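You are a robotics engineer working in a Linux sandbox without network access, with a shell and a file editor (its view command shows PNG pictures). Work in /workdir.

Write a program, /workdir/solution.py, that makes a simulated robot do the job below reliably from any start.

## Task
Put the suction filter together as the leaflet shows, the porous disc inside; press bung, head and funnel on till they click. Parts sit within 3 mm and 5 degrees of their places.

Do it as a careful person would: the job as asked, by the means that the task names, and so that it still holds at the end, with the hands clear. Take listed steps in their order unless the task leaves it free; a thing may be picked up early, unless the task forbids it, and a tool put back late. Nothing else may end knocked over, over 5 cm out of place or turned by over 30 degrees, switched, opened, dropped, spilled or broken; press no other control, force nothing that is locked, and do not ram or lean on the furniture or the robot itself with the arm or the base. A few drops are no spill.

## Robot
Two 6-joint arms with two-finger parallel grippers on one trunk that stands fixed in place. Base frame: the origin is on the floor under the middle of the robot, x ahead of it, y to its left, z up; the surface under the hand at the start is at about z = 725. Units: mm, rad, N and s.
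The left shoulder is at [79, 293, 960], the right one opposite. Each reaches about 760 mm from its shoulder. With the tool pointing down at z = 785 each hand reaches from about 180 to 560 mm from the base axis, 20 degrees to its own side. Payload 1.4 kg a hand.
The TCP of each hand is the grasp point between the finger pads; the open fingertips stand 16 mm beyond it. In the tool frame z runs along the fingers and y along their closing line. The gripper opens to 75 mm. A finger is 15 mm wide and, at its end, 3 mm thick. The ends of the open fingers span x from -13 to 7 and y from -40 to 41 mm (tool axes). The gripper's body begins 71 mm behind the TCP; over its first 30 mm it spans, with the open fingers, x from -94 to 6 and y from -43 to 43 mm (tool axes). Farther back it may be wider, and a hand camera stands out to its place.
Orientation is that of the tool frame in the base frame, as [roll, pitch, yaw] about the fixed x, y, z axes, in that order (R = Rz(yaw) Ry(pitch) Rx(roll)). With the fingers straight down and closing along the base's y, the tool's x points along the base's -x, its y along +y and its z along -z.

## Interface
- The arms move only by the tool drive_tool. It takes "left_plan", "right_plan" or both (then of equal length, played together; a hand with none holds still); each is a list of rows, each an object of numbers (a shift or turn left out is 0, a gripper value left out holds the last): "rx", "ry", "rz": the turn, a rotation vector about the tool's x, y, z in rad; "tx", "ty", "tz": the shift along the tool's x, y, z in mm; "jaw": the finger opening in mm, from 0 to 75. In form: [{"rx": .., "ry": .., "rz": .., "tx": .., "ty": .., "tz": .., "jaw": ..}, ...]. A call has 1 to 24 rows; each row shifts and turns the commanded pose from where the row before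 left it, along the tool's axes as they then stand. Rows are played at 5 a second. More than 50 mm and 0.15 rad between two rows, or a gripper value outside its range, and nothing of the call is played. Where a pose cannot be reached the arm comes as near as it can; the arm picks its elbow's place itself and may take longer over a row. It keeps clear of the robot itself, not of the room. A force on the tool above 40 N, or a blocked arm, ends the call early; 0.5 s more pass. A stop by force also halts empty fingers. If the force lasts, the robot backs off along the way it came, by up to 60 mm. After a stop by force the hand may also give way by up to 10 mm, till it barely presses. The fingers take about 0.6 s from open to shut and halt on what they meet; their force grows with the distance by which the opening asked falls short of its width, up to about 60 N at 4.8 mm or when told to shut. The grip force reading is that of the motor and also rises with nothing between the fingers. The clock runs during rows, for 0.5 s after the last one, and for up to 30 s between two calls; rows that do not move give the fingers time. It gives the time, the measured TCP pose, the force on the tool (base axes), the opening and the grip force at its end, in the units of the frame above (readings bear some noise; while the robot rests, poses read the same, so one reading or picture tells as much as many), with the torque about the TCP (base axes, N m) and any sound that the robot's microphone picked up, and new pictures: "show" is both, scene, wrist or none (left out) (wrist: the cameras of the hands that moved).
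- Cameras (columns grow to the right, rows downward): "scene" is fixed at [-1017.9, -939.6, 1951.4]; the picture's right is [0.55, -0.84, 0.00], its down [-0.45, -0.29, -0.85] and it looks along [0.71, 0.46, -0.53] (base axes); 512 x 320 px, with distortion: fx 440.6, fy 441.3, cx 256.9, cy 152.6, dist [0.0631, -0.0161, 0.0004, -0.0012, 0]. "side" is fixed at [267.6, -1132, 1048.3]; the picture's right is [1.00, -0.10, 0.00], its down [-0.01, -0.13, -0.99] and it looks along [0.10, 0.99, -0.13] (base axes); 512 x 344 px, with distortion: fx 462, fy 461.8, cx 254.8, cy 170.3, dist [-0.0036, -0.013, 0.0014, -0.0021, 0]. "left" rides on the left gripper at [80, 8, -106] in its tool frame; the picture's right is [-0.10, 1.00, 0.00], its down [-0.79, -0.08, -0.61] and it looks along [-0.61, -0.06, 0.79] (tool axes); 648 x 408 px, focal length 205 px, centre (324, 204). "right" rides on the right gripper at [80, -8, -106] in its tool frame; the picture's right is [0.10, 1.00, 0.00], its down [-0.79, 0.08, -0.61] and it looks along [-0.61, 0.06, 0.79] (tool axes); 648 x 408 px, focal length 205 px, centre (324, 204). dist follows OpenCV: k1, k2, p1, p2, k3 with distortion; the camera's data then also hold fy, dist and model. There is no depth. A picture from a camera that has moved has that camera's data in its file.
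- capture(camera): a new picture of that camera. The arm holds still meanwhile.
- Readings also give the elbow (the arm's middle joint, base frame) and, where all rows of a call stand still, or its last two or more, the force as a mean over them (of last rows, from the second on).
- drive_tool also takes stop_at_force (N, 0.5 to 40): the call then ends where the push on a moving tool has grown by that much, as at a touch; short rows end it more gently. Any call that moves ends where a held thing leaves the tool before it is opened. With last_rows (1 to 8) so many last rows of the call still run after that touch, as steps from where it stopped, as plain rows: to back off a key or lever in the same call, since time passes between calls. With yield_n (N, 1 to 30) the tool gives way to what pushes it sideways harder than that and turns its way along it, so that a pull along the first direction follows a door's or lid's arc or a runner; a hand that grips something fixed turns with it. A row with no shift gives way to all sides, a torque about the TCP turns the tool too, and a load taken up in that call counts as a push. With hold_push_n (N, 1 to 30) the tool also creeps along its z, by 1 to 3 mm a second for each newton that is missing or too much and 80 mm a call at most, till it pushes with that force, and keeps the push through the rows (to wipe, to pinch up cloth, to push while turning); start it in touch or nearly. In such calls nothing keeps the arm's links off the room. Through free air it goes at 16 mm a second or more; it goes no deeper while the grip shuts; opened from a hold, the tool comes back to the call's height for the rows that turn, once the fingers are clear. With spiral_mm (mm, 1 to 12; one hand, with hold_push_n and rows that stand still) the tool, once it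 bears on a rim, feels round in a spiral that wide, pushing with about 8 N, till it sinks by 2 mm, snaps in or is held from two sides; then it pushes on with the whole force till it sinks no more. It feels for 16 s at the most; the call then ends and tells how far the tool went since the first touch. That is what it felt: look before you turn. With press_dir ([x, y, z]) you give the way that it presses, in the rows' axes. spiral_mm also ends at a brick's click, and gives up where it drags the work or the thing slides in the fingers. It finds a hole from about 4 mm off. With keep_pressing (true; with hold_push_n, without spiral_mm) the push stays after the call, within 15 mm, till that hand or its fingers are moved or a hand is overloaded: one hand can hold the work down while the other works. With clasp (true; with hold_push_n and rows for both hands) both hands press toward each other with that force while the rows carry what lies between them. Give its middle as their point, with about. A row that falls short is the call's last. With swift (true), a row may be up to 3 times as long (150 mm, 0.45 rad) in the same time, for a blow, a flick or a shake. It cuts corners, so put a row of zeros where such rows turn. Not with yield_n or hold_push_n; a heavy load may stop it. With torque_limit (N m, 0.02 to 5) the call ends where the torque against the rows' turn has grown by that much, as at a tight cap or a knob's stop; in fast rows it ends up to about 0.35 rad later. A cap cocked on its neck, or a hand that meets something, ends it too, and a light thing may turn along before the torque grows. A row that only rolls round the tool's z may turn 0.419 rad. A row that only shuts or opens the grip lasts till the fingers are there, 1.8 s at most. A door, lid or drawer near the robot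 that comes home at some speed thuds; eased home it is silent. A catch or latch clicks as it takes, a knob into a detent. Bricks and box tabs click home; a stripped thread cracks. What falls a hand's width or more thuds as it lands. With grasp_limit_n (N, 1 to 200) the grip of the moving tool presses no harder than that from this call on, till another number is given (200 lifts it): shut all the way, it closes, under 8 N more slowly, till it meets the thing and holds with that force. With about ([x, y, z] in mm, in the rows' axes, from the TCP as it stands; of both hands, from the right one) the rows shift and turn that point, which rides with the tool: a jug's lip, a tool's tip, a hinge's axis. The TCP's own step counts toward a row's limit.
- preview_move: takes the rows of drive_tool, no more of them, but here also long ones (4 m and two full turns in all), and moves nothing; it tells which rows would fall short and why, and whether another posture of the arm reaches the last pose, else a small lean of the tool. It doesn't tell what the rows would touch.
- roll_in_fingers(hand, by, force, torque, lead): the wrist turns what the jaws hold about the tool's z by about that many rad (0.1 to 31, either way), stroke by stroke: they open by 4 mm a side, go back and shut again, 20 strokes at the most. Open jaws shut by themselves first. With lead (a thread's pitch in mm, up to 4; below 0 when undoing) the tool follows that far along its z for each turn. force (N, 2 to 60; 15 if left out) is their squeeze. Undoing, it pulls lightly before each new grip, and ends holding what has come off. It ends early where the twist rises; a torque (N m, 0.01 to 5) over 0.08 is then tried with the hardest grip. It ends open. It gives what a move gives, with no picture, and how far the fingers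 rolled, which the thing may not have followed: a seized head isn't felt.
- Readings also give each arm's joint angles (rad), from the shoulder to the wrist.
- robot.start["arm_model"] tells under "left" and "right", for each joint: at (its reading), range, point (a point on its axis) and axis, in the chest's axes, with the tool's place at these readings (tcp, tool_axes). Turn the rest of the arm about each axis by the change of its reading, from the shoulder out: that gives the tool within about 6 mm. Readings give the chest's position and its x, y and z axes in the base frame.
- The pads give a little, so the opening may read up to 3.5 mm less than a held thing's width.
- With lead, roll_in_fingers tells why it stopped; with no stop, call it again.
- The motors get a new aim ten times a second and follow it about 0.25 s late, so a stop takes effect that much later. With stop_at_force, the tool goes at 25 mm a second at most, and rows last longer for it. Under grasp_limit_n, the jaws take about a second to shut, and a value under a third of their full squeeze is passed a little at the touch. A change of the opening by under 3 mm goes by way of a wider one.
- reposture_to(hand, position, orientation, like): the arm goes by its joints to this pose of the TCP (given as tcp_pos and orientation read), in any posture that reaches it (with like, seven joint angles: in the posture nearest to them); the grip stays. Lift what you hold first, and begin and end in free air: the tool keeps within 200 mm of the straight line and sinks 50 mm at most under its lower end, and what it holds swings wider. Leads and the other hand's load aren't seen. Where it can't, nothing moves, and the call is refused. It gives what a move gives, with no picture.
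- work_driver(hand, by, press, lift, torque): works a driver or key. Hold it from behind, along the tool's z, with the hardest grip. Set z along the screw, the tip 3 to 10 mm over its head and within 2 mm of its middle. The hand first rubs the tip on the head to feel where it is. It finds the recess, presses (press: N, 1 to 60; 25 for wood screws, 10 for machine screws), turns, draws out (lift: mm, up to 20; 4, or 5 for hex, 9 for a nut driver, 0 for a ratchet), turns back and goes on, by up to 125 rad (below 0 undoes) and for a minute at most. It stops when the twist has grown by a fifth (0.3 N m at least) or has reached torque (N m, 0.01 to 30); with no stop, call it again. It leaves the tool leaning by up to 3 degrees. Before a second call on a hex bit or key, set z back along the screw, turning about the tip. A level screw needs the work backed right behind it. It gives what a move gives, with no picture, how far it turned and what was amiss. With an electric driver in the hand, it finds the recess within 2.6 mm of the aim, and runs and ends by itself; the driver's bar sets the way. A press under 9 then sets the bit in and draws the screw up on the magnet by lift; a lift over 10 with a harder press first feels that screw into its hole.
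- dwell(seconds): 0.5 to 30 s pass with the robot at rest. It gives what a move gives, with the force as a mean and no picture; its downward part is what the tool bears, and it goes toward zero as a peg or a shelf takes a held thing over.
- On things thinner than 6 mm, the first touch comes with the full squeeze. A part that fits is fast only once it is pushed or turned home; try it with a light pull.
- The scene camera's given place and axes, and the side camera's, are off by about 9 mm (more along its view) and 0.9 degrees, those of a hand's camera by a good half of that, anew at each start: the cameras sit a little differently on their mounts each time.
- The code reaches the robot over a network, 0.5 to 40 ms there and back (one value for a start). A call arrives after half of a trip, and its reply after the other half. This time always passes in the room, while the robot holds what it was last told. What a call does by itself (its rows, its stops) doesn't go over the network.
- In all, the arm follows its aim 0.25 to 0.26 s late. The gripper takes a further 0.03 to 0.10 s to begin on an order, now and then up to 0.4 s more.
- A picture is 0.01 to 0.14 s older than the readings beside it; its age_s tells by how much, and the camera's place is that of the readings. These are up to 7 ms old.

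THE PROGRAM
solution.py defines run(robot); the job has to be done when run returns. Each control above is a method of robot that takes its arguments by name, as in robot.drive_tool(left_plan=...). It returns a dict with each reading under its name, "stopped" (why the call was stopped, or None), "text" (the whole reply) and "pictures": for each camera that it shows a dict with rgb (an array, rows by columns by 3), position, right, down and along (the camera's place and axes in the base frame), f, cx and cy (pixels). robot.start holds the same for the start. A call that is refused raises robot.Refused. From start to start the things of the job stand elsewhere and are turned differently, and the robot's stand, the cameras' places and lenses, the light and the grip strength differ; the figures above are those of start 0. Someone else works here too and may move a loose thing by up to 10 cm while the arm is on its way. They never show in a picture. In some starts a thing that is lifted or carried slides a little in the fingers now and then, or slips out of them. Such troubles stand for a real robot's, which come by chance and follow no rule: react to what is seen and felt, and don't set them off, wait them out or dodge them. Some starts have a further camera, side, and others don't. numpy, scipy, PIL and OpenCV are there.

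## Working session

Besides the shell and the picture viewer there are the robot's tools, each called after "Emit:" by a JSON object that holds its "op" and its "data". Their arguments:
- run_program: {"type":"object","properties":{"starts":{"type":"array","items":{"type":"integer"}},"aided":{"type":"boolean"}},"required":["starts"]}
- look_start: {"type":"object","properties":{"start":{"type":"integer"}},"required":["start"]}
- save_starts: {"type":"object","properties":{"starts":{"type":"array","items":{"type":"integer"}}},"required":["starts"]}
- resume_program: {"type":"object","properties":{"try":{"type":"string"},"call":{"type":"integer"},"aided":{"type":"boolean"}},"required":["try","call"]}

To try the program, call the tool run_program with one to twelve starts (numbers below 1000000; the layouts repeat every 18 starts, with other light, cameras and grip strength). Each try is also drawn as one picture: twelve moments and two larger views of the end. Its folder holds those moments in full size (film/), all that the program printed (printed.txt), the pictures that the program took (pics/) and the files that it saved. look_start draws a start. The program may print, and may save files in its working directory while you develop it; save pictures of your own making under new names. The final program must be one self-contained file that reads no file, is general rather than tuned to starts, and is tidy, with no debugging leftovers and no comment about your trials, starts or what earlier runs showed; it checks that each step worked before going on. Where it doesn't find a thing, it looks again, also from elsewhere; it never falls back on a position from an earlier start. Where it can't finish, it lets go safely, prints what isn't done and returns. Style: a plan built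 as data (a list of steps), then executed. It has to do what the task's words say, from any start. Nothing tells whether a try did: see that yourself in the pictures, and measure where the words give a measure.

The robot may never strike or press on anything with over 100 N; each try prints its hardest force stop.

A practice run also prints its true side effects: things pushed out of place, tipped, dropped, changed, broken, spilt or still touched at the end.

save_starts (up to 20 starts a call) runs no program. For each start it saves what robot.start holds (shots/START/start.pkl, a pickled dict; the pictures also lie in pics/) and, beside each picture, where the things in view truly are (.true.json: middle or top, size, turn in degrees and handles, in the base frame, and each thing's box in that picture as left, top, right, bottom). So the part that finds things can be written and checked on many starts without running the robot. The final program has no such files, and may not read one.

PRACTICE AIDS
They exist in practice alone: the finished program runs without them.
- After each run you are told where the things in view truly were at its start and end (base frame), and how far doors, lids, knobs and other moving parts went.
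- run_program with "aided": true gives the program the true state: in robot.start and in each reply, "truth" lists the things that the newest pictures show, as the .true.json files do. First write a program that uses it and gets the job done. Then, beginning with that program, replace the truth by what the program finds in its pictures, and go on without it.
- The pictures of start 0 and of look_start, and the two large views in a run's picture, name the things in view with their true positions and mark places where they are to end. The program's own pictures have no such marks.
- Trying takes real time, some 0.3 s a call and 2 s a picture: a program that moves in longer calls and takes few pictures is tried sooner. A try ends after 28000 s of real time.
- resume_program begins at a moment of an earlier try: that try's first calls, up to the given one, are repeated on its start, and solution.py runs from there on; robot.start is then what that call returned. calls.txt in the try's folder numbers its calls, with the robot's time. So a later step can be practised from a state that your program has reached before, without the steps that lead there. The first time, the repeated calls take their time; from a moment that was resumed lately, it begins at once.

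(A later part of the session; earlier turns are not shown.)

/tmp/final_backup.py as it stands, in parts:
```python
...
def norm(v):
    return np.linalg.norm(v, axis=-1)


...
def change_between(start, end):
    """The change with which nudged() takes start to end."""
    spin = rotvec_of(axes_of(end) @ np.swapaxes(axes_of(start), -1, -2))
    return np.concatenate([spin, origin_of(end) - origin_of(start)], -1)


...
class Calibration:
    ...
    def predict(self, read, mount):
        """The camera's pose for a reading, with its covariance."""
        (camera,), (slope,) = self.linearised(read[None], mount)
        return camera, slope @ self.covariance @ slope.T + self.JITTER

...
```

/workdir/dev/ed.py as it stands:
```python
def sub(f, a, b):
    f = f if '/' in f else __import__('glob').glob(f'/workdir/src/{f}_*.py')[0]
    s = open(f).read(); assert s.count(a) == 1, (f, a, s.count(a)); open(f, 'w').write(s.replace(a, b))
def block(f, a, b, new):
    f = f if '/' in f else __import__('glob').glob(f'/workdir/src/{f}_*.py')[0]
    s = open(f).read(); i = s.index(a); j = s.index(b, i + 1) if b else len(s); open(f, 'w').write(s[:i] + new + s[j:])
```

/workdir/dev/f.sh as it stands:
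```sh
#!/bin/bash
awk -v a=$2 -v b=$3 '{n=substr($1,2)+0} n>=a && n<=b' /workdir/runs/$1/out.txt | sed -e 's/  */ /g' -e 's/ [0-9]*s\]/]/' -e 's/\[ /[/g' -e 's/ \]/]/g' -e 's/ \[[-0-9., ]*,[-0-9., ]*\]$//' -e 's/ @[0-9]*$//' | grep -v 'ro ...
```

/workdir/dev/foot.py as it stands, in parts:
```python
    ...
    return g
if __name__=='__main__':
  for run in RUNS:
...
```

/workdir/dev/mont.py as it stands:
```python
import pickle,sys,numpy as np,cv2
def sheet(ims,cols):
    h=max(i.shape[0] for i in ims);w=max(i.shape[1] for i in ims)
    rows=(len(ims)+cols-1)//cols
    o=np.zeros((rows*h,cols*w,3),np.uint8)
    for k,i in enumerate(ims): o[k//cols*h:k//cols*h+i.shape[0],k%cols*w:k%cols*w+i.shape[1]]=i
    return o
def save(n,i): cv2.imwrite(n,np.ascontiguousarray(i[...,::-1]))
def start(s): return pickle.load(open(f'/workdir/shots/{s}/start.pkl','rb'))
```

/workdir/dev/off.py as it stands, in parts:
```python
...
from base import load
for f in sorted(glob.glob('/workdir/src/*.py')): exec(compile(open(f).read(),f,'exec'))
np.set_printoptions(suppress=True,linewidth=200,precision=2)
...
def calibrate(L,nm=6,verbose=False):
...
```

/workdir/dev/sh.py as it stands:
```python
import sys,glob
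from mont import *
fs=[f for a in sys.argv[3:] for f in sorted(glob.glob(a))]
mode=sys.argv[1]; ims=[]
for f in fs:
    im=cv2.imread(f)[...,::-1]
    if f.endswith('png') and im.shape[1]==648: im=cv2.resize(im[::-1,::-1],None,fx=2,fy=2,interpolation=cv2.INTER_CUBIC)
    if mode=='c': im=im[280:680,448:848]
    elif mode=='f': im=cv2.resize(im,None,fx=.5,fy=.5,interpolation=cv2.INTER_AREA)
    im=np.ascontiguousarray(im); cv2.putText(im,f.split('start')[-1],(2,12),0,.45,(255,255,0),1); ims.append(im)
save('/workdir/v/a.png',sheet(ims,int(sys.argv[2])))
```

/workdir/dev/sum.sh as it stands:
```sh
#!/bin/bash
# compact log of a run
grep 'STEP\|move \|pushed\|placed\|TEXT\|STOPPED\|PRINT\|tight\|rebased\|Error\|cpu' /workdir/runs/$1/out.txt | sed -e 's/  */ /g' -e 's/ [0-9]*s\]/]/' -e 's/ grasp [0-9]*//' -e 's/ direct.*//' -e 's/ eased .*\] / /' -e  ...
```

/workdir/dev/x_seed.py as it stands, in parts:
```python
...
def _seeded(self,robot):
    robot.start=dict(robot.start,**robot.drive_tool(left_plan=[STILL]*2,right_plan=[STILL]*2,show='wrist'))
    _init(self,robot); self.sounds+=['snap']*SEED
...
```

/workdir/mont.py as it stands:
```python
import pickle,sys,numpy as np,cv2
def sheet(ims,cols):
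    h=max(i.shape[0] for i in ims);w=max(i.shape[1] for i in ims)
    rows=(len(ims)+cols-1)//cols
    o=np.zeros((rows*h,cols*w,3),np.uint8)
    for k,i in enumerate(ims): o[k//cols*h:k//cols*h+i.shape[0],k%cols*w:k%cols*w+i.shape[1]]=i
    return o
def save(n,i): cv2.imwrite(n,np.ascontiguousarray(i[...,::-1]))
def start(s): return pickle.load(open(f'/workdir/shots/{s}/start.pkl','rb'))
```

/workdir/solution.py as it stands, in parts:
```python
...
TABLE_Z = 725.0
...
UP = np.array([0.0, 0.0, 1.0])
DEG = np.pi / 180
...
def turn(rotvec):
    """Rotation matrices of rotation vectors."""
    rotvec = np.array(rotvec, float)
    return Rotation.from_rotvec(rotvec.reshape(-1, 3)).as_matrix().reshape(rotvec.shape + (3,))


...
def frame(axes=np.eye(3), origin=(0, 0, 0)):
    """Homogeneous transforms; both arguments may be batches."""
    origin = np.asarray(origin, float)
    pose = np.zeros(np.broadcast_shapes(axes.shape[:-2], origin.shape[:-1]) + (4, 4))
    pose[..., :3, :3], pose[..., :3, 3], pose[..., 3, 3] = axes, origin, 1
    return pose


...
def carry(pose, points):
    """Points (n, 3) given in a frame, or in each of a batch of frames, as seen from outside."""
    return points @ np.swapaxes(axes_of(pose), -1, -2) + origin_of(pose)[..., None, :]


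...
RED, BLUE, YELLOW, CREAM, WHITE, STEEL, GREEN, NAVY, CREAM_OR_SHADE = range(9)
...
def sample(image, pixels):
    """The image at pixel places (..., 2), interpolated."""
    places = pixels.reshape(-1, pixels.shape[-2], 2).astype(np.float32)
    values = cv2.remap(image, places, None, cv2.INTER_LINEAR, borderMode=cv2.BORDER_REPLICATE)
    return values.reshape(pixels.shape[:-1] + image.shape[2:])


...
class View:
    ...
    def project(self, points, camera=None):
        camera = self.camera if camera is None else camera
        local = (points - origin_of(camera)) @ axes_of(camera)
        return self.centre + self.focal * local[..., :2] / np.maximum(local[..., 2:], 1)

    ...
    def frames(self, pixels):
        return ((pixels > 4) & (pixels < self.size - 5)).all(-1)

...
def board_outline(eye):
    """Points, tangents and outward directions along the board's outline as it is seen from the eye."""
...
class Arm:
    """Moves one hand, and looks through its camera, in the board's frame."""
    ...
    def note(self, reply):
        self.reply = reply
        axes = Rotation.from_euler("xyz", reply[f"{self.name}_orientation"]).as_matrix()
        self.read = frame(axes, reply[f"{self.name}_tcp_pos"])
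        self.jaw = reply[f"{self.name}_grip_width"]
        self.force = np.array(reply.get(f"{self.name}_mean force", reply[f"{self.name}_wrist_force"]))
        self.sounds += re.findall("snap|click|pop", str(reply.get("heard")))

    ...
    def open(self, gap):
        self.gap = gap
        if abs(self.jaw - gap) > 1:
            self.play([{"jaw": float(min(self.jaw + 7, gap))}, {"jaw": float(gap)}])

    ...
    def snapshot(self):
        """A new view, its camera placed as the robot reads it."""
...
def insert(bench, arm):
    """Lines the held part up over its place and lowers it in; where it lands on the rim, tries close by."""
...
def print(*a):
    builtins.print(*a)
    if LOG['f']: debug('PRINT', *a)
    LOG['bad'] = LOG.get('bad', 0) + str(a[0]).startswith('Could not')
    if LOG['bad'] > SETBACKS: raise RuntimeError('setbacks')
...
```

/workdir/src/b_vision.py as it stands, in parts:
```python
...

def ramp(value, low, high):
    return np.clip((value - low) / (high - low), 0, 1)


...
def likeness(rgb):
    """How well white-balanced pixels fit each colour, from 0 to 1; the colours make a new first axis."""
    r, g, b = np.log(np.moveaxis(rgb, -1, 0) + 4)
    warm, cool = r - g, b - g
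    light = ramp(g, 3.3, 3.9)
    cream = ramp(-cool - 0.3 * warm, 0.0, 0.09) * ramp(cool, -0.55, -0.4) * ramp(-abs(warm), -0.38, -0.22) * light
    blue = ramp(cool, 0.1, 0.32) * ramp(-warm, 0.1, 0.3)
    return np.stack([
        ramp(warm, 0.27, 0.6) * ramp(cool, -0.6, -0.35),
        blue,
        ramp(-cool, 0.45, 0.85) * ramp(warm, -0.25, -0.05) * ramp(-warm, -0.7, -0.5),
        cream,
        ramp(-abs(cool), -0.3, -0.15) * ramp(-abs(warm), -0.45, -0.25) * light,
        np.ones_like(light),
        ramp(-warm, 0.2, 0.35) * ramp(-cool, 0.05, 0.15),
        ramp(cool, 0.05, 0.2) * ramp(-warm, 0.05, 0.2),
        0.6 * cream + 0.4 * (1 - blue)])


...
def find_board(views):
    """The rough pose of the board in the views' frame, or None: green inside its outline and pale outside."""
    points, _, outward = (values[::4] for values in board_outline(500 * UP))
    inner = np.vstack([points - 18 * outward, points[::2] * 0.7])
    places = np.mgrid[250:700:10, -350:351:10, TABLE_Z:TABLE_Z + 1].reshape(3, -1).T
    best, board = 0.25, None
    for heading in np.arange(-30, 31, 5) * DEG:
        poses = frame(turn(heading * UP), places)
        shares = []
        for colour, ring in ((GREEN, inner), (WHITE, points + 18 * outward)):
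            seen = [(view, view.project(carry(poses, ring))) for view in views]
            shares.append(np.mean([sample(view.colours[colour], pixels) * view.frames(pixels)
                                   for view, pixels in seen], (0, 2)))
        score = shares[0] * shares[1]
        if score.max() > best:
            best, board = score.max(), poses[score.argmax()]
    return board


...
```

```bash
cd /workdir && cat dev/off.py | head -60; cat > dev/fb.py <<'EOF'
import sys,glob,pickle,os
sys.path.insert(0,'/workdir')
import solution as S
from solution import *
import builtins
from multiprocessing import Pool
cv2.setNumThreads(1)
def load(run,nmax=23):
    f=open(f'/workdir/runs/{run}/log.pkl','rb'); out=[]
    for n in range(nmax):
        try: out.append(pickle.load(f))
        except EOFError: break
    return out
class Fake:
    def __init__(s,start): s.start=start
def survey_views(run,nmax=23):
    L=load(run,nmax); R=Fake(L[0][2]); arms={n:Arm(R,n,[]) for n in('left','right')}; V=[]
    for n,k,r in L[1:]:
        if k.get('show')=='wrist':
            name='left' if 'left_plan' in k else 'right'; a=arms[name]; a.play=lambda *x,**y:None; a.note(r); V.append(a.snapshot())
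    return V
def scores(views):
    points, _, outward = (values[::4] for values in board_outline(500 * UP))
    inner = np.vstack([points - 18 * outward, points[::2] * 0.7])
    places = np.mgrid[250:700:10, -350:351:10, TABLE_Z:TABLE_Z + 1].reshape(3, -1).T
    best=(0,)
    for heading in np.arange(-30, 31, 5) * DEG:
        poses = frame(turn(heading * UP), places); shares = []
        for colour, ring in ((GREEN, inner), (WHITE, points + 18 * outward)):
            seen = [(view, view.project(carry(poses, ring))) for view in views]
            shares.append(np.mean([sample(view.colours[colour], pixels) * view.frames(pixels) for view, pixels in seen], (0, 2)))
        score = shares[0] * shares[1]; i=score.argmax()
        if score[i]>best[0]: best=(score[i],shares[0][i],shares[1][i],*places[i,:2],heading/DEG)
    return np.array(best)
def col(v):
    r,g,b=np.log(np.moveaxis(cv2.GaussianBlur(v.rgb,(0,0),2),-1,0)+4); w,c=r-g,b-g
    return w,c
def one(run):
    try:
        V=survey_views(run); s=scores(V[2:6]); P=frame(turn(s[5]*DEG*UP),[s[3],s[4],733]); pts=carry(P,board_outline(500*UP)[0]*.7); o=[]
        for v in V[2:6]:
            px=v.project(pts); px=px[v.frames(px)]; w,c=col(v); w,c=sample(w,px),sample(c,px); m=w<-.15
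            o+=[np.median(w[m]),np.median(c[m])]
        return run,s,np.array(o)
    except Exception as e: return run,None,repr(e)
if __name__=='__main__':
    runs=[os.path.basename(r) for p in sys.argv[1:] for r in sorted(glob.glob(f'/workdir/runs/{p}*'))]
    with Pool(os.cpu_count()) as p: R=[r for r in p.map(one,runs) if r[1] is not None]
    R.sort(key=lambda r:r[1][0])
    for r in R[:14]+R[-4:]: builtins.print(*r)
    O=np.array([r[2] for r in R]).reshape(-1,2); builtins.print(len(R),np.nanpercentile(O,[0,2,10,50,90,98,100],axis=0).T)
EOF
nproc; time OMP_NUM_THREADS=1 python dev/fb.py 027 028 030 031 034 035 036 037
```

```text
import os; os.environ['OMP_NUM_THREADS']='1'; os.environ['OPENBLAS_NUM_THREADS']='1'
import glob,pickle,json,time,sys
from collections import Counter
from mont import *
from base import load
for f in sorted(glob.glob('/workdir/src/*.py')): exec(compile(open(f).read(),f,'exec'))
np.set_printoptions(suppress=True,linewidth=200,precision=2)
def rd(r,h): return frame(Rotation.from_euler('xyz',r[h+'_orientation']).as_matrix(),r[h+'_tcp_pos'])
def camof(p): return frame(turn(rotvec_of(np.array([p['right'],p['down'],p['along']]).T)),p['position'])
def calibrate(L,nm=6,verbose=False):
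    st=L[0][2]; V={'left':[],'right':[]}; nom={h:inverse(rd(st,h))@camof(st['pictures'][h]) for h in V}
    for i,(n,k,r) in enumerate(L):
        for h in V:
            if h in r['pictures'] and h+'_tcp_pos' in r:
                v=View(r['pictures'][h],frame(axes_of(camof(r['pictures'][h])@inverse(nom[h])),r[h+'_tcp_pos']),r[h+'_grip_width'],1 if h=='left' else -1); v.i=i; v.h=h; v.truth=r.get('truth'); V[h].append(v)
    for h in V: V[h][0].camera=V[h][0].read@nom[h]
    board=find_board([V[h][0] for h in V]); C={}
    for h in V:
        m=fit_mount(V[h][:nm],nom[h]); c=C[h]=Calibration(Chain(st['arm_model'][h],st['chest position'])); c.base=inverse(board)
        for v in V[h]:
            v.set_mount(m); g,cov=c.predict(v.read,m); v.sighting=sight_board(v,g,cov)
            if v.sighting: c.learn(v.read,m,v.sighting)
            v.first=g
        for v in V[h]:
            g=c.predict(v.read,m)[0]; v.camera=blend_sighting(g,c.JITTER,v.sighting)
            if verbose: print(h,v.i,v.sighting is not None,change_between(v.first,v.camera)/np.r_[[DEG]*3,1,1,1],change_between(g,v.camera)/np.r_[[DEG]*3,1,1,1])
    return V,C,board
def draw(v,items,size=300,half=50):
    c=items[0][0].middle(items[0][1]); u=v.project(c); w=half*v.focal/max(40,dot(c-origin_of(v.camera),axis_of(v.camera))); s=size/2/w
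    A=np.array([[-s,0,size/2+s*u[0]],[0,-s,size/2+s*u[1]]]); im=cv2.warpAffine(np.clip(v.rgb,0,255).astype(np.uint8),A,(size,size),flags=cv2.INTER_CUBIC)
    for k,(sh,p) in enumerate(items):
        o=Outline(v,sh,p,[x for j,x in enumerate(items) if j!=k])
        for q in o.pixels@A[:,:2].T+A[:,2]: cv2.circle(im,tuple((q*16).round().astype(int)),12,[(0,255,0),(255,0,255),(0,255,255)][min(k,2)],-1,cv2.LINE_AA,4)
    return im
NAMES={'bung':'rubber bung','head':'filter head','disc':'porous disc','funnel':'filter funnel','lid':'funnel lid','foot':'suction foot'}
def revive(v):
    w=View(dict(f=v.focal,cx=v.centre[0]+.5,cy=v.centre[1]+.5,rgb=v.raw),v.read,v.jaw,v.side); w.set_mount(v.mount); w.camera=v.camera; w.i=v.i; w.h=v.h; w.sighting=v.sighting
    return w
def tpos(T,name):
    b=T['filter set board']['centre']; return np.array(T[NAMES[name]]['centre'])-[b[0],b[1],725]
VERBOSE=[0]
def debug(*a):
    if VERBOSE[0]: print(*a)
def debug_draw(*a): pass
def debug_truth(*a): pass
def truth_of(L):
    T={}
    for n,k,r in L:
        for t in r.get('truth') or []: T.setdefault(t['name'],t)
    return T
2
037_start5007 [  0.24   0.33   0.72 370.   -70.     0.  ] [-0.48 -0.11 -0.49 -0.1  -0.47 -0.11 -0.43 -0.09]
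035_start3004 [  0.25   0.3    0.83 540.   -60.     5.  ] [-0.47 -0.11 -0.5  -0.11 -0.47 -0.11 -0.49 -0.1 ]
034_start1024 [  0.26   0.31   0.85 540.   -70.     5.  ] [-0.49 -0.12 -0.51 -0.1  -0.48 -0.11 -0.51 -0.1 ]
037_start5110 [  0.26   0.31   0.83 540.   -60.     5.  ] [-0.49 -0.12 -0.5  -0.11 -0.47 -0.12 -0.49 -0.1 ]
034_start2001 [  0.26   0.38   0.7  410.   -60.     0.  ] [-0.46 -0.12 -0.51 -0.1  -0.47 -0.11 -0.49 -0.11]
031_start1019 [  0.27   0.37   0.74 370.    20.     0.  ] [-0.48 -0.12 -0.49 -0.11 -0.47 -0.12 -0.47 -0.12]
035_start3002 [   0.28    0.32    0.88  440.   -150.      0.  ] [-0.48 -0.11 -0.49 -0.09 -0.49 -0.1  -0.48 -0.11]
027_start57 [  0.28   0.41   0.69 420.   -50.     0.  ] [-0.47 -0.13 -0.51 -0.1  -0.48 -0.12 -0.5  -0.11]
031_start1010 [  0.28   0.37   0.77 370.   -50.     0.  ] [-0.48 -0.12 -0.5  -0.11 -0.48 -0.11 -0.49 -0.11]
028_start70 [  0.28   0.33   0.85 550.   -70.     5.  ] [-0.5  -0.12 -0.51 -0.11 -0.49 -0.12 -0.49 -0.1 ]
036_start4322 [  0.29   0.36   0.8  380.   -50.     0.  ] [-0.47 -0.11 -0.48 -0.09 -0.49 -0.11 -0.49 -0.11]
028_start67 [  0.29   0.33   0.88 430.    10.     0.  ] [-0.49 -0.12 -0.51 -0.1  -0.49 -0.1  -0.51 -0.1 ]
037_start5888 [  0.29   0.37   0.77 370.   -40.     0.  ] [-0.47 -0.12 -0.48 -0.1  -0.48 -0.11 -0.49 -0.11]
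030_start68 [   0.29    0.36    0.8   450.   -120.      0.  ] [-0.47 -0.11 -0.5  -0.11 -0.49 -0.1  -0.5  -0.11]
031_start1012 [  0.43   0.52   0.84 390.     0.     0.  ] [-0.47 -0.13 -0.49 -0.11 -0.48 -0.13 -0.48 -0.11]
028_start58 [  0.44   0.53   0.82 390.   -10.     0.  ] [-0.46 -0.13 -0.49 -0.11 -0.46 -0.12 -0.48 -0.11]
030_start71 [  0.46   0.58   0.8  400.   -10.     0.  ] [-0.48 -0.13 -0.51 -0.11 -0.49 -0.12 -0.49 -0.12]
031_start1017 [  0.47   0.55   0.86 440.    40.     0.  ] [-0.47 -0.13 -0.5  -0.12 -0.47 -0.12 -0.49 -0.11]
84 [[-0.54 -0.52 -0.51 -0.49 -0.47 -0.46 -0.42]
 [-0.14 -0.13 -0.13 -0.11 -0.1  -0.1  -0.09]]
real	1m36.597s
user	2m50.654s
sys	0m8.632s
```

```bash
cd /workdir && grep -n "GREEN" src/*.py; sed -n 296,397p src/b_vision.py; cat > dev/fb2.py <<'EOF'
from fb import *
def scores2(views,lo,hi):
    points, _, outward = (values[::4] for values in board_outline(500 * UP))
    inner = np.vstack([points - 18 * outward, points[::2] * 0.7])
    places = np.mgrid[250:700:10, -350:351:10, TABLE_Z:TABLE_Z + 1].reshape(3, -1).T
    for v in views:
        r,g,b=np.log(np.moveaxis(cv2.GaussianBlur(v.rgb,(0,0),.8),-1,0)+4); v.colours[GREEN]=ramp(g-r,.2,.35)*ramp(g-b,lo,hi)
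    A=[]
    for heading in np.arange(-30, 31, 10) * DEG:
        poses = frame(turn(heading * UP), places); shares = []
        for colour, ring in ((GREEN, inner), (WHITE, points + 18 * outward)):
            seen = [(view, view.project(carry(poses, ring))) for view in views]
            shares.append(np.mean([sample(view.colours[colour], pixels) * view.frames(pixels) for view, pixels in seen], (0, 2)))
        A.append(shares[0] * shares[1])
    A=np.max(A,0); i=A.argmax()
    return np.r_[A[i],A[norm(places-places[i])>150].max(),places[i,:2]]
def one(run):
    V=survey_views(run); s=scores2(V[2:6],.02,.09)
    v=V[5]; px=v.project(np.mgrid[-60:61:10,-60:61:10,0:1].reshape(3,-1).T+[s[2],s[3]-560,765]); px=px[v.frames(px)]; w,c=col(v)
    return run,s,scores2(V[0:4],.02,.09),np.array([np.median(sample(w,px)),np.median(sample(c,px))]) if len(px) else None
if __name__=='__main__':
    with Pool(2) as p:
        for r in p.map(one,sys.argv[1:]): builtins.print(*r)
EOF
cd dev; time OMP_NUM_THREADS=1 python fb2.py 037_start5007 035_start3004 034_start1024 037_start5110 034_start2001 031_start1019 035_start3002 027_start57 028_start70 028_start67 030_start68 031_start1017 030_start71 037_start5554
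```

```text
src/b_vision.py:3:RED, BLUE, YELLOW, CREAM, WHITE, STEEL, GREEN, NAVY, CREAM_OR_SHADE = range(9)
src/b_vision.py:243:        for colour, ring in ((GREEN, inner), (WHITE, points + 18 * outward)):
src/b_vision.py:271:        merit = rise * (like[GREEN, :, :-16] > 0.3) * (like[WHITE, :, 16:] > 0.7) * (red[:, 16:] > 32)
class Outline:
    """The edges of a shape that show in a view, with the colours that belong on their two sides."""

    def __init__(self, view, shape, pose, others=()):
        self.view = view
        eye = origin_of(view.camera)
        local_eye = (eye - origin_of(pose)) @ axes_of(pose)
        points, tangents = shape.contour(local_eye)
        facing = shape.cast(local_eye, unit(points - local_eye))[0] > norm(points - local_eye) - 0.7
        self.count = facing.sum()
        points, tangents = carry(pose, points[facing]), tangents[facing] @ axes_of(pose).T
        clear = view.shows(points)
        for other, place in others:
            if other.distance(place, np.linspace(eye, shape.middle(pose), 15)).min() < 60:
                ranges = other.cast((eye - origin_of(place)) @ axes_of(place), unit(points - eye) @ axes_of(place))[0]
                clear &= ranges > norm(points - eye) - 2
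        self.points = points[clear]
        self.pixels, self.normals, self.slopes = view.edge(self.points, tangents[clear])
        beside = np.vstack([self.pixels - 1.5 * self.normals, self.pixels + 1.5 * self.normals])
        self.sides = shape.cast(local_eye, view.rays(beside) @ axes_of(pose))[1].reshape(2, -1)
        self.inner = self.sides[0] == self.sides[1]
        self.scale = view.focal / max(30, dot(shape.middle(pose) - eye, axis_of(view.camera)))

    def colour_fit(self, pixels, gap):
        """How well the colours at that gap on both sides fit, were the edges at these pixels (..., n, 2)."""
        own = np.maximum(self.sides.max(0), 0)
        width, height = self.view.size
        stacked = self.view.colours.reshape(-1, width)
        stands_out = np.select([(own <= YELLOW) | (own == NAVY), own == CREAM], [0.8, 0.3], 0)
        fit = 1
        for side, sign in zip(self.sides, (-1, 1)):
            depth = gap + 0.8 * ((side >= 0) & ~self.inner)[:, None]
            places = np.clip(pixels + sign * depth * self.normals, 0, self.view.size - 1)
            colour = np.select([side < 0, side == CREAM], [own, CREAM_OR_SHADE], side)
            like = sample(stacked, places + colour[:, None] * [0, height])
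            fit = fit * np.where(side < 0, 1 - stands_out * like, like)
        return fit

    def support(self, shifts, slack):
        """How much of the outline the picture bears out, give or take the slack, for each shift of the shape;
        and how much it could."""
        if len(self.points) < 8:
            return np.zeros(len(shifts)), 0.0
        gap = max(1.5, slack * self.scale)
        pixels = self.view.project(self.points + shifts[:, None])
        low, high = (sample(self.view.rgb, pixels + sign * gap * self.normals) for sign in (-1, 1))
        contrast = norm(high - low) / (norm(high + low) / 2 + 60)
        weights = np.where(self.inner, 0.5, 1.0) / self.count
        return (ramp(contrast, 0.02, 0.14) * self.colour_fit(pixels, gap)) @ weights, weights.sum()

    def match(self, reach):
        """How far along their normals the edges are found (px, up to reach), and how much each find counts."""
        steps = np.arange(-np.ceil(reach) - 1, np.ceil(reach) + 1.1, 0.5)
        pixels = self.pixels + self.normals * steps[:, None, None]
        along = self.normals[:, ::-1] * [1, -1]
        profile = sum(sample(self.view.rgb, pixels + k * along) for k in (-1.3, 0, 1.3)) / 3
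        rise = norm(profile[4:] + profile[3:-1] - profile[1:-3] - profile[:-4]).T
        strength = rise / (norm(profile[2:-2]).T + 60)
        peaks = (rise >= np.roll(rise, 1, 1)) & (rise >= np.roll(rise, -1, 1))
        peaks[:, [0, -1]] = False
        worth = peaks * strength / (strength + 0.15) * ramp(strength, 0.02, 0.06) * self.colour_fit(pixels[2:-2], 2).T
        best = (worth * np.exp(-0.5 * (steps[2:-2] / reach) ** 2)).argmax(1)
        return steps[2] + peak_near(rise, best) / 2, worth[np.arange(len(best)), best]


def support(shape, pose, views, others=(), shifts=np.zeros((1, 3)), slack=0.8):
    """From 0 to 1, how well the views bear out that the shape is at the pose, for each shift of it."""
    shares = [Outline(view, shape, pose, others).support(shifts, slack) for view in views]
    found = sum((share[0] for share in shares), np.zeros(len(shifts)))
    return found / max(sum(share[1] for share in shares), 0.35)


def fit_shape(shape, guess, views, others=(), shift=10.0, tilt=15 * DEG, reach=5.0):
    """Moves a shape from a guess till its edges lie on those in the views.

    shift (mm, one figure or one for each axis) and tilt tell how far off the guess may be."""
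    centred = shifted(guess, axis_of(guess) * shape.height / 2)
    lowered = inverse(centred) @ guess
    prior = np.diag(np.r_[[tilt] * 3, np.ones(3) * shift] ** -2.0)
    pose = centred
    for span in reach * np.array([1, 1, 0.7, 0.5, 0.3, 0, 0]):
        rows, misses, worth, scales = [], [], [], []
        for view in views:
            outline = Outline(view, shape, pose @ lowered, others)
            if len(outline.points) < 8:
                continue
            pixels = max(2.0, span * outline.scale)
            miss, weight = outline.match(pixels)
            rows.append(np.c_[np.cross(outline.points - origin_of(pose), outline.slopes), outline.slopes])
            misses.append(miss)
            worth.append(weight)
            scales.append(np.full(len(miss), pixels))
        if not rows:
            break
        rows, misses, worth, scales = map(np.concatenate, (rows, misses, worth, scales))
        change = np.zeros(6)
        for share in (1, 0.5, 0.25, 0.2):
            weights = worth / (1 + ((misses - rows @ change) / (share * scales)) ** 2) / (0.3 * scales) ** 2
            change = np.linalg.solve((rows.T * weights) @ rows + prior,
                                     (rows.T * weights) @ misses + prior @ change_between(pose, centred))
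        pose = nudged(pose, change)
    return pose @ lowered
037_start5007 [  0.4    0.27 400.   -70.  ] [  0.5    0.28 370.   -60.  ] None
035_start3004 [  0.41   0.24 530.   -60.  ] [  0.44   0.24 540.   -60.  ] [-0.31  0.01]
034_start1024 [  0.44   0.25 540.   -70.  ] [  0.43   0.24 540.   -60.  ] [-0.27  0.01]
037_start5110 [  0.4    0.24 520.   -60.  ] [  0.39   0.24 530.   -60.  ] None
034_start2001 [  0.42   0.29 410.   -60.  ] [  0.51   0.3  380.   -60.  ] None
031_start1019 [  0.4    0.23 370.    20.  ] [  0.45   0.28 370.    40.  ] None
035_start3002 [   0.49    0.27  440.   -140.  ] [   0.49    0.27  440.   -140.  ] None
027_start57 [  0.43   0.27 420.   -50.  ] [  0.48   0.31 410.   -60.  ] None
028_start70 [  0.43   0.25 540.   -70.  ] [  0.47   0.25 530.   -60.  ] [-0.17  0.01]
028_start67 [  0.5    0.26 430.     0.  ] [  0.51   0.26 430.    10.  ] None
030_start68 [   0.47    0.28  440.   -120.  ] [   0.41    0.28  440.   -110.  ] None
031_start1017 [  0.66   0.31 440.    40.  ] [  0.69   0.33 430.    40.  ] None
030_start71 [  0.64   0.34 400.   -10.  ] [  0.74   0.34 400.   -10.  ] None
037_start5554 [  0.53   0.28 480.   120.  ] [  0.54   0.31 480.   100.  ] [-0.47 -0.01]
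real	0m18.614s
user	0m29.440s
sys	0m2.036s
```

```bash
cd /workdir && cat > /tmp/e.py <<'EOF'
from ed import *
sub('b', "ramp(-warm, 0.2, 0.35) * ramp(-cool, 0.05, 0.15)", "ramp(-warm, 0.2, 0.35) * ramp(-cool, 0.02, 0.09)")
sub('b', "best, board = 0.25, None", "best, board = 0.2, None")
sub('b', "(like[GREEN, :, :-16] > 0.3)", "(like[GREEN, :, :-16] > 0.5)")
EOF
cp src/b_vision.py /tmp/b_old.py; PYTHONPATH=dev python /tmp/e.py; cat dev/base.py | head -20; cat > dev/cmp.py <<'EOF'
from off import *
for run in sys.argv[1:]:
    L=load(run); out=[]
    for f in ('/tmp/b_old.py','/workdir/src/b_vision.py'):
        src=open(f).read(); exec(src[src.index('def ramp'):].replace('best, board = 0.25','best, board = 0.1'))
        V,C,board=calibrate(L,3); vs=V['left']+V['right']
        res=np.array([change_between(C[v.h].predict(v.read,v.mount)[0],v.camera) for v in vs])/np.r_[[DEG]*3,1,1,1]
        out.append(np.array([v.tool for v in vs])); print(run,sum(v.sighting is not None for v in vs),len(vs),res.std(0))
    d=change_between(*out)/np.r_[[DEG]*3,1,1,1]; print('  diff',d.mean(0),abs(d).max(0))
EOF
cd dev; python cmp.py 037_start5554 035_start3009 035_start3004 037_start5110; cd ..; dev/sum.sh 037_start5554 170 | sed -n 16,70p
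```

```text
import numpy as np, pickle, os, sys, time
from scipy.spatial.transform import Rotation as Rot
DOWN=np.diag([-1.,1,-1])
def Rz(a): return Rot.from_euler('z',a,degrees=True).as_matrix()
def Ry(a): return Rot.from_euler('y',a,degrees=True).as_matrix()
def Rx(a): return Rot.from_euler('x',a,degrees=True).as_matrix()
def rv(w): return Rot.from_rotvec(w).as_matrix()
def lg(R): return Rot.from_matrix(R).as_rotvec()
def pose(r,h): return np.array(r[h+'_tcp_pos']),Rot.from_euler('xyz',r[h+'_orientation']).as_matrix()
J=[0,1,3,4,5,6]
class Kin:
    def __init__(s,start,h):
        m=start['arm_model'][h]; c=np.array(start['chest position'])
        s.at=np.array(m['at'])[J]; s.rng=np.array(m['range'])[J]; s.pt=np.array(m['point'])[J]+c
        s.ax=np.array(m['axis'])[J]; s.ax/=np.linalg.norm(s.ax,axis=1)[:,None]
        s.tcp=np.array(m['tcp'])+c; s.R=Rot.from_matrix(np.array(m['tool_axes']).T).as_matrix()
    def fk(s,q,jac=False):
        R=np.eye(3);t=np.zeros(3);A=[];P=[]
        for i in range(6):
            A.append(R@s.ax[i]);P.append(R@s.pt[i]+t)
[155] STEP put the funnel on the head 1
[155] move funnel 0 lean 30.0 costs 1.5 3.5 5.0
[196] snap, pop
[198] snap
[199] pushed -0.8 3
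[202] placed 0.82 [0.22 0.83 0.27] funnel [ 26.28 1.17 139.67] tilt 1.0 [0.58 0.84] 
[202] STEP put the lid on the funnel 1
[202] move lid 0 lean 30.0 costs 2.3 4.6 6.9
[211] PRINT The lid is no longer where it was.
[211] PRINT Could not put the lid on the funnel this time: something has been moved.
[211] STEP put the lid on the funnel 2
[211] move lid 0 lean 40.0 costs 3.5 5.8 9.3
[231] rebased [7.61 2.54 5.55] [ 2.51 -1.23 -0.02]
[248] pushed 6.1 3
[261] pushed 4.6 3
[274] pushed 5.2 3
[285] pop
[286] snap
[288] pushed 4.7 3
[301] pop
[301] pushed -3.0 2
[303] snap
[304] placed 0.93 [-3.02 0.04 1.04] lid [ 20.29 -0.71 183.18] tilt 1.9 [-1.91 0.19] 
[304] PRINT Could not put the lid on the funnel this time: the lid does not sit right.
[304] STEP put the lid on the funnel 3
[308] placed 1.10 [-2.86 0.5 0.47] lid [ 20.14 0.02 182.84] tilt 1.5 [-1.47 0.2 ] 
[308] STEP take the hands away 1
[310] PRINT The suction filter is put together.
[310] cpu 33.638375153Traceback (most recent call last):
  File "/workdir/dev/cmp.py", line 3, in <module>
    L=load(run); out=[]
  File "/workdir/dev/base.py", line 54, in load
    L=[];f=open(d+'/log.pkl','rb')
           ~~~~^^^^^^^^^^^^^^^^^^^
FileNotFoundError: [Errno 2] No such file or directory: '037_start5554/log.pkl'
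```

```bash
cd /workdir/dev; python cmp.py ../runs/037_start5554 ../runs/035_start3009 ../runs/035_start3004 ../runs/037_start5110; cd ..; dev/f.sh 037_start5554 211 310; python dev/sh.py c 3 'runs/037_start5554/d22[0-9]_refit.jpg' 'runs/037_start5554/d2[4-9][0-9]_base.jpg' 'runs/037_start5554/d30[0-9]_placed.jpg'
```

```text
../runs/037_start5554 55 55 [0.06 0.07 0.08 0.33 0.23 0.37]
../runs/037_start5554 55 55 [0.06 0.07 0.08 0.33 0.23 0.37]
  diff [0. 0. 0. 0. 0. 0.] [0. 0. 0. 0. 0. 0.]
../runs/035_start3009 55 55 [0.08 0.08 0.09 0.37 0.21 0.35]
../runs/035_start3009 55 55 [0.08 0.08 0.09 0.37 0.21 0.35]
  diff [0. 0. 0. 0. 0. 0.] [0. 0. 0. 0. 0. 0.]
../runs/035_start3004 52 52 [0.06 0.07 0.09 0.21 0.26 0.31]
../runs/035_start3004 52 52 [0.06 0.07 0.09 0.21 0.26 0.31]
  diff [0. 0. 0. 0. 0. 0.] [0. 0. 0. 0. 0. 0.]
../runs/037_start5110 74 76 [0.06 0.07 0.09 0.23 0.34 0.29]
../runs/037_start5110 74 76 [0.06 0.07 0.09 0.23 0.34 0.29]
  diff [0. 0. 0. 0. 0. 0.] [0. 0. 0. 0. 0. 0.]
[211] PRINT The lid is no longer where it was.
[211] PRINT Could not put the lid on the funnel this time: something has been moved.
[211] STEP put the lid on the funnel 2
[211] detected lid 0.74
[211] found lid [21.65 -182.99 21.99] tilt 1.1 [-1.11 0.28] 
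[211] move lid 0 lean 40.0 grasp 14 costs 3.5 5.8 9.3 direct [9.33 10.65]
[215] refit 0.95 lid [21.42 -182.81 21.95] tilt 0.0 [-0.01 0.01] 
[219] miss [3.78 0.65 -0.56] [0. 0. 0.] [-0.85 0.59 1.19]
[220] miss [0.65 1.25 0.11] [2.65 0.45 -0.4] [-2.06 1.19 1.35]
[221] refit 0.81 lid [21.48 -182.68 21.93] tilt 0.0 [-0.02 0.02] 
[222] miss [2.28 0.66 2.19] [2.65 0.45 -0.4] [-3.33 2.62 1.45]
[223] miss [-1.07 0.58 -0.77] [4.24 0.92 1.14] [-0.22 -0.23 0.78]
[224] refit 0.58 lid [21.35 -182.12 21.97] tilt 0.0 [-0.02 0.02] 
[225] miss [-0.32 0.99 -1.7] [4.24 0.92 1.14] [-0.53 0.17 1.53]
[226] miss [0.18 -0.33 0.32] [4.02 1.61 -0.05] [-1.72 1.01 1.46]
[227] gripped 16.6 17.4 21.1 [-1.11 0.67 1.23]
[229] held lid [21.22 -183.46 35.18] tilt 4.0 [1.68 -3.65] 
[231] rebased [7.61 2.54 5.55] [2.51 -1.23 -0.02]
[232] held lid [19.04 -3.48 203.87] tilt 3.1 [-0.23 3.07] 
[232] base funnel [26.27 1.29 139.85] tilt 0.0 [0. 0.] 
[233] miss [-3.87 3.5 -6.48] [0. 0. 0.] [-0.33 0.32 0.81]
[234] miss [1.99 -0.11 2.19] [-2.71 2.45 -4.54] [2.51 -1.32 0.27]
[235] miss [-0.16 -0.37 0.35] [-1.31 2.37 -3.] [2.01 -1.11 0.02]
[236] held lid [24.91 1.35 201.12] tilt 0.6 [0.27 0.59] 
[236] base funnel [26.34 1.33 139.77] tilt 0.0 [0. 0.] 
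[237] miss [0.25 -1.45 -1.29] [-1.31 2.37 -3.] [0.28 -0.33 1.19]
[238] miss [0.02 0.36 -0.99] [-1.14 1.36 -3.91] [-2.21 1.25 -0.13]
[239] held lid [28.84 -0.48 193.85] tilt 1.9 [-1.29 1.34] 
[239] base funnel [26.14 0.34 139.69] tilt 0.0 [0. 0.] 
[240] miss [-3.03 1.23 -1.59] [-1.14 1.36 -3.91] [-1.19 0.46 0.29]
[241] miss [-1.1 0.52 0.47] [-3.26 2.22 -5.03] [1.81 -0.84 0.5]
[242] miss [0.17 -0. 0.79] [-4.02 2.58 -4.7] [1.55 -0.64 0.15]
[243] push 8.0 [-1.44 0.5 7.63] [1.39 -0.08 0.4]
[244] push 6.5 [-1.52 1.51 6.53] [1.06 -0.58 0.77]
[245] push 5.0 [-0.48 0.22 6.28] [1.12 -0.14 3.86]
[246] push 3.5 [-1.24 1.13 5.23] [-2.71 0.96 1.35]
[247] push 2.0 [0.35 -1.46 5.53] [-0.05 -0.18 4.62]
[248] pushed 6.1 eased [0.55 -1.17 5.92] [-2.3 1.11 -0.31] 3
[250] held lid [24.88 -0.56 194.39] tilt 1.5 [1.45 0.4] 
[250] base funnel [25.49 0.17 140.11] tilt 0.0 [0. 0.] 
[251] miss [3.39 -2.02 2.33] [-4.02 2.58 -4.7] [3.03 -1. -0.04]
[252] miss [-2.48 1.04 -3.46] [-1.65 1.17 -3.07] [-0.1 0.56 1.24]
[253] miss [0.86 -0.51 1.27] [-3.38 1.89 -5.49] [0.74 -0.78 1.12]
[254] miss [-0.27 0.22 -0.08] [-2.78 1.53 -4.6] [-0.12 0.61 0.27]
[255] push 8.0 [-0.2 -0.18 9.02] [-0.06 -0.12 1.07]
[256] push 6.5 [-0.29 0.36 6.42] [-0.14 0.07 0.97]
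[257] push 5.0 [-0.78 0.57 4.92] [-0.13 0.34 1.01]
[258] push 3.5 [-0.39 0.28 4.73] [-1. 0.55 2.68]
[259] push 2.0 [0.16 0. 4.28] [-1.49 0.72 3.52]
[261] pushed 4.6 eased [1.35 -0.9 4.08] [0.88 -0.06 0.79] 3
[263] held lid [27.79 -0.86 198.74] tilt 1.4 [-1.22 0.64] 
[263] base funnel [25.28 -0.24 140.05] tilt 0.0 [0. 0.] 
[264] miss [-1.22 0.46 -0.93] [-2.78 1.53 -4.6] [1. 0.08 0.83]
[265] miss [0.08 -0.54 0.62] [-3.64 1.86 -5.25] [0.78 -0.12 0.74]
[266] miss [0.79 0.38 0.92] [-3.58 1.48 -4.82] [1.5 -0.38 0.34]
[267] miss [-0.18 -0.02 0.1] [-3.03 1.75 -4.17] [-0.15 0.16 -0.18]
[268] push 8.0 [-0.05 1.37 8.06] [0.61 -0.16 0.87]
[269] push 6.5 [-0.24 2.08 6.85] [0.02 -0.29 1.06]
[270] push 5.0 [-0.33 1.79 6.05] [0.57 -0.36 0.97]
[271] push 3.5 [-0.15 1.8 5.46] [-0.27 -0.16 0.92]
[272] push 2.0 [0.53 1.31 4.99] [-0.19 0.2 1.69]
[274] pushed 5.2 eased [2.77 0.22 6.25] [-3.1 1.4 -0.46] 3
[276] held lid [25.16 0.06 197.9] tilt 0.4 [-0.24 -0.31] 
[276] base funnel [25.4 0.44 140.24] tilt 0.0 [0. 0.] 
[277] miss [1.03 -2.27 2.54] [-3.03 1.75 -4.17] [2.23 -1.12 -0.1]
[278] miss [-1.85 -0.47 -1.29] [-2.31 0.16 -2.4] [1.31 -0.59 0.35]
[279] miss [0.98 0.28 1.39] [-3.61 -0.17 -3.3] [2.36 -1.32 0.44]
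[280] miss [-0.57 0.37 -0.67] [-2.92 0.03 -2.33] [1.25 -0.82 0.62]
[281] push 8.0 [0.14 -1.11 9.72] [1. -0.25 0.82]
[282] push 6.5 [0.24 -0.9 9.22] [0.14 0.08 1.04]
[283] push 5.0 [-0.26 -0.28 7.03] [0.5 -0.25 0.84]
[284] push 3.5 [-0.65 -0.66 5.72] [0.75 -0.29 1.12]
[285] TEXT heard: pop
[285] push 2.0 [0.02 -0.64 4.85] [-0.5 0.45 2.06]
[286] TEXT heard: snap
[287] push -1.0 [-0.14 -1.21 4.1] [-0.61 0.14 5.44]
[288] pushed 4.7 eased [1.17 -1.34 6.19] [-1.91 1. -0.31] 3
[290] held lid [24.44 -0.36 199.53] tilt 1.4 [-1.09 0.85] 
[290] base funnel [25.37 -0.3 139.96] tilt 0.0 [0. -0.] 
[291] miss [-1.4 1.77 -4.44] [-2.92 0.03 -2.33] [-0.17 -0.25 1.09]
[292] miss [1.4 0.23 0.19] [-3.91 1.26 -5.44] [-0.37 0.2 0.97]
[293] miss [0.29 0.54 -0.95] [-2.93 1.42 -5.3] [-1.45 0.58 0.34]
[294] miss [1.02 -0.7 0.4] [-2.72 1.8 -5.97] [0.61 -0.51 0.77]
[295] push 8.0 [-1.58 0.69 7.04] [0.26 -0.07 1.06]
[296] push 6.5 [-1.3 0.19 6.75] [-0.47 0.34 0.87]
[297] push 5.0 [-0.99 -0.19 4.64] [0.13 0.26 0.78]
[298] push 3.5 [-0.41 -0.37 4.37] [-0.46 0.28 2.32]
[299] push 2.0 [0.86 -1.06 4.19] [-1.54 0.82 3.11]
[301] TEXT heard: pop
[301] push -1.5 [-1.43 0.07 -2.93] [-2.07 1.01 0.55]
[301] pushed -3.0 eased [-1.43 0.07 -2.93] [-2.07 1.01 0.55] 2
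[303] TEXT heard: snap
[304] base funnel [23.31 -0.75 139.04] tilt 0.0 [-0. -0.] 
[304] PRINT Could not put the lid on the funnel this time: the lid does not sit right.
[304] STEP put the lid on the funnel 3
[308] base funnel [23. -0.48 139.27] tilt 0.0 [0. -0.] 
[308] placed 1.10 [-2.86 0.5 0.47] lid [20.14 0.02 182.84] tilt 1.5 [-1.47 0.2] 
[308] STEP take the hands away 1
[310] PRINT The suction filter is put together.
[310] cpu 33.638375153
```

View /workdir/v/a.png

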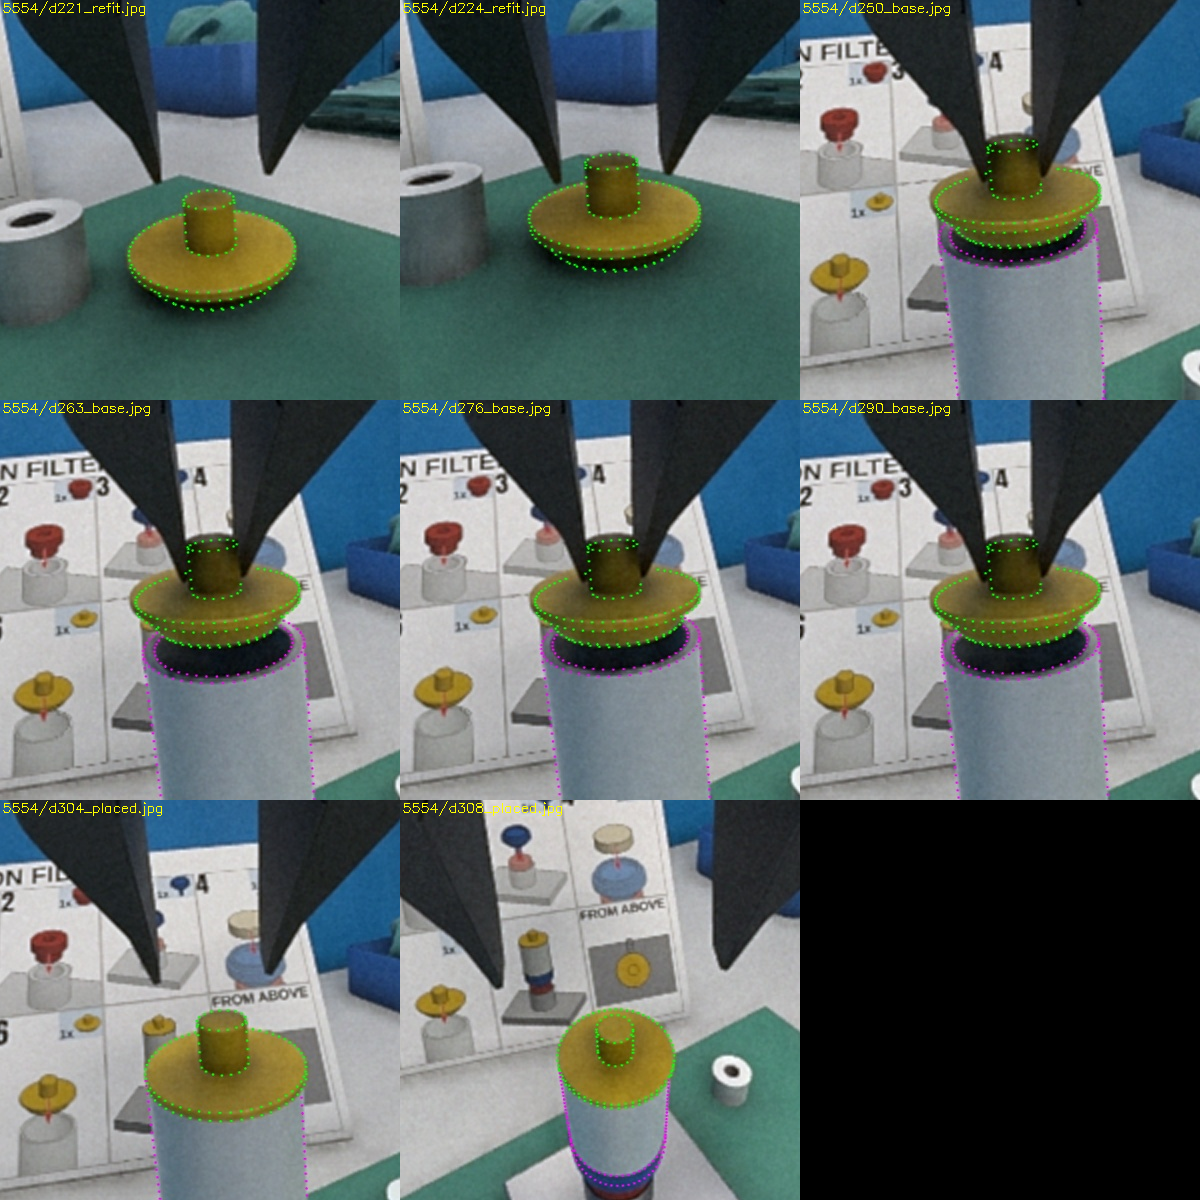

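```bash
cd /workdir; awk '{n=substr($1,2)+0} n>=227 && n<=292' runs/037_start5554/out.txt | grep 'held 0' | cut -c1-120; cat dev/bias2.py | head -50; python - <<'EOF'
import cv2,numpy as np
ims=[]
for n in ('232','239','263','290'):
    im=cv2.imread(f'/workdir/runs/037_start5554/d{n}_base.jpg')[400:590,560:770]
    ims.append(cv2.resize((255*(im/255)**.7).astype(np.uint8),None,fx=3,fy=3,interpolation=cv2.INTER_CUBIC))
cv2.imwrite('/workdir/v/a.png',np.vstack([np.hstack(ims[:2]),np.hstack(ims[2:])]))
EOF
```

```text
[229 391s] held 0.56 [-1.25  3.55  1.05 -1.01 -1.18  0.52] 16.6
[232 397s] held 0.61 [ 2.24 -2.44 -2.05 -0.68 -1.11  3.28] 16.6
[236 406s] held 0.63 [-0.14  0.49  0.14  0.52  0.22 -0.78] 16.6
[239 411s] held 0.61 [ 0.67 -1.19 -0.16 -1.44 -0.89  3.04] 16.6
[250 430s] held 0.59 [ 0.33  2.06 -0.18  0.66  0.   -0.16] 16.6
[263 453s] held 0.59 [-0.12 -0.17  0.1  -0.14  0.08  0.01] 16.6
[276 474s] held 0.61 [-0.37  0.74  0.37  0.24  0.21 -0.35] 16.6
[290 498s] held 0.58 [ 0.23 -0.51 -0.23 -0.28 -0.12  0.29] 16.6
from off import *
import re as RE
from seat import it
def cached(run):
    fn=f'/tmp/hv_{run}.pkl'
    if not os.path.exists(fn):
        txt=open(f'../runs/{run}/out.txt').read(); base={int(m[1]) for m in RE.finditer(r'\[(\d+) \d+s\] base ',txt)}
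        idx={int(m[1]):(m[2],np.array(m[3].split(),float),np.array(m[4].split(),float)) for m in RE.finditer(r'\[(\d+) \d+s\] held ([a-z]+) \[(.*?)\] tilt \S+ \[(.*?)\]',txt) if int(m[1]) in base}
        out=[]; cnt=Counter()
        class R: pass
        for i,(n,k,r) in enumerate(it('../runs/'+run)):
            if i==0:
                R.start=r; Arm.play=lambda *a,**k:None; arms={h:Arm(R,h,[]) for h in ('left','right')}; first={h:a.snapshot() for h,a in arms.items()}; board=find_board(list(first.values()))
                for h,a in arms.items(): a.mount=fit_mount([first[h]],a.nominal_mount); a.calibration.base=inverse(board); a.learn(first[h])
                continue
            for h,a in arms.items():
                if h in r['pictures']:
                    a.note(r); v=a.learn(a.snapshot()); v.i=i; v.h=h
                    if i in idx and cnt[idx[i][0]]<3: cnt[idx[i][0]]+=1; v.rgb=v.colours=v.cover=None; out.append((idx[i],v,{t['name']:t for t in r['truth']}))
        pickle.dump(out,open(fn,'wb'))
    return [(n,revive(v),T) for n,v,T in pickle.load(open(fn,'rb'))]
ORDER=[FOOT,BUNG,HEAD,DISC,FUNNEL,LID]
if __name__=='__main__':
  rows={}
  for run in sys.argv[1:]:
    for (name,mid,ax),v,T in cached(run):
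        if NAMES[name] not in T or 'filter set board' not in T: continue
        k=[p.name for p in ORDER].index(name); part=ORDER[k]; P={p:p.place for p in ORDER[:k]}
        a=unit(np.r_[ax*DEG,1]); g=frame(swing(UP,a),mid-a*part.shape.height/2)
        for _ in range(2): g=fit_shape(part.shape,g,[v],shift=1.0,tilt=3*DEG,reach=3)
        b=fit_shape(part.base.shape,part.base.place,[v],[(p.shape,q) for p,q in P.items() if p is not part.base]+[(part.shape,g)],shift=(1,1,.01 if k==1 else .5),tilt=.005*DEG,reach=3)
        f=unit((axes_of(v.tool)@[-80,0,116])*[1,1,0]); s=np.cross(UP,f)*v.side; M=np.array([f,s,UP])
        tb=np.array([25,0,37.]) if k==1 or NAMES[part.base.name] not in T else tpos(T,part.base.name)
        rows.setdefault(name,{}).setdefault(run,[]).append(np.r_[M@(part.shape.middle(g)-tpos(T,name)),(M@axis_of(g))[:2]/DEG,(M@(part.base.shape.middle(b)-tb))[:2]])
  for name,R in rows.items():
    per=np.array([np.mean(x,0) for x in R.values()]); print(name,len(per),'held f s z, tilt f s, base f s',per.mean(0),'rel',(per[:,:2]-per[:,5:]).mean(0),'sd',(per[:,:2]-per[:,5:]).std(0))
```

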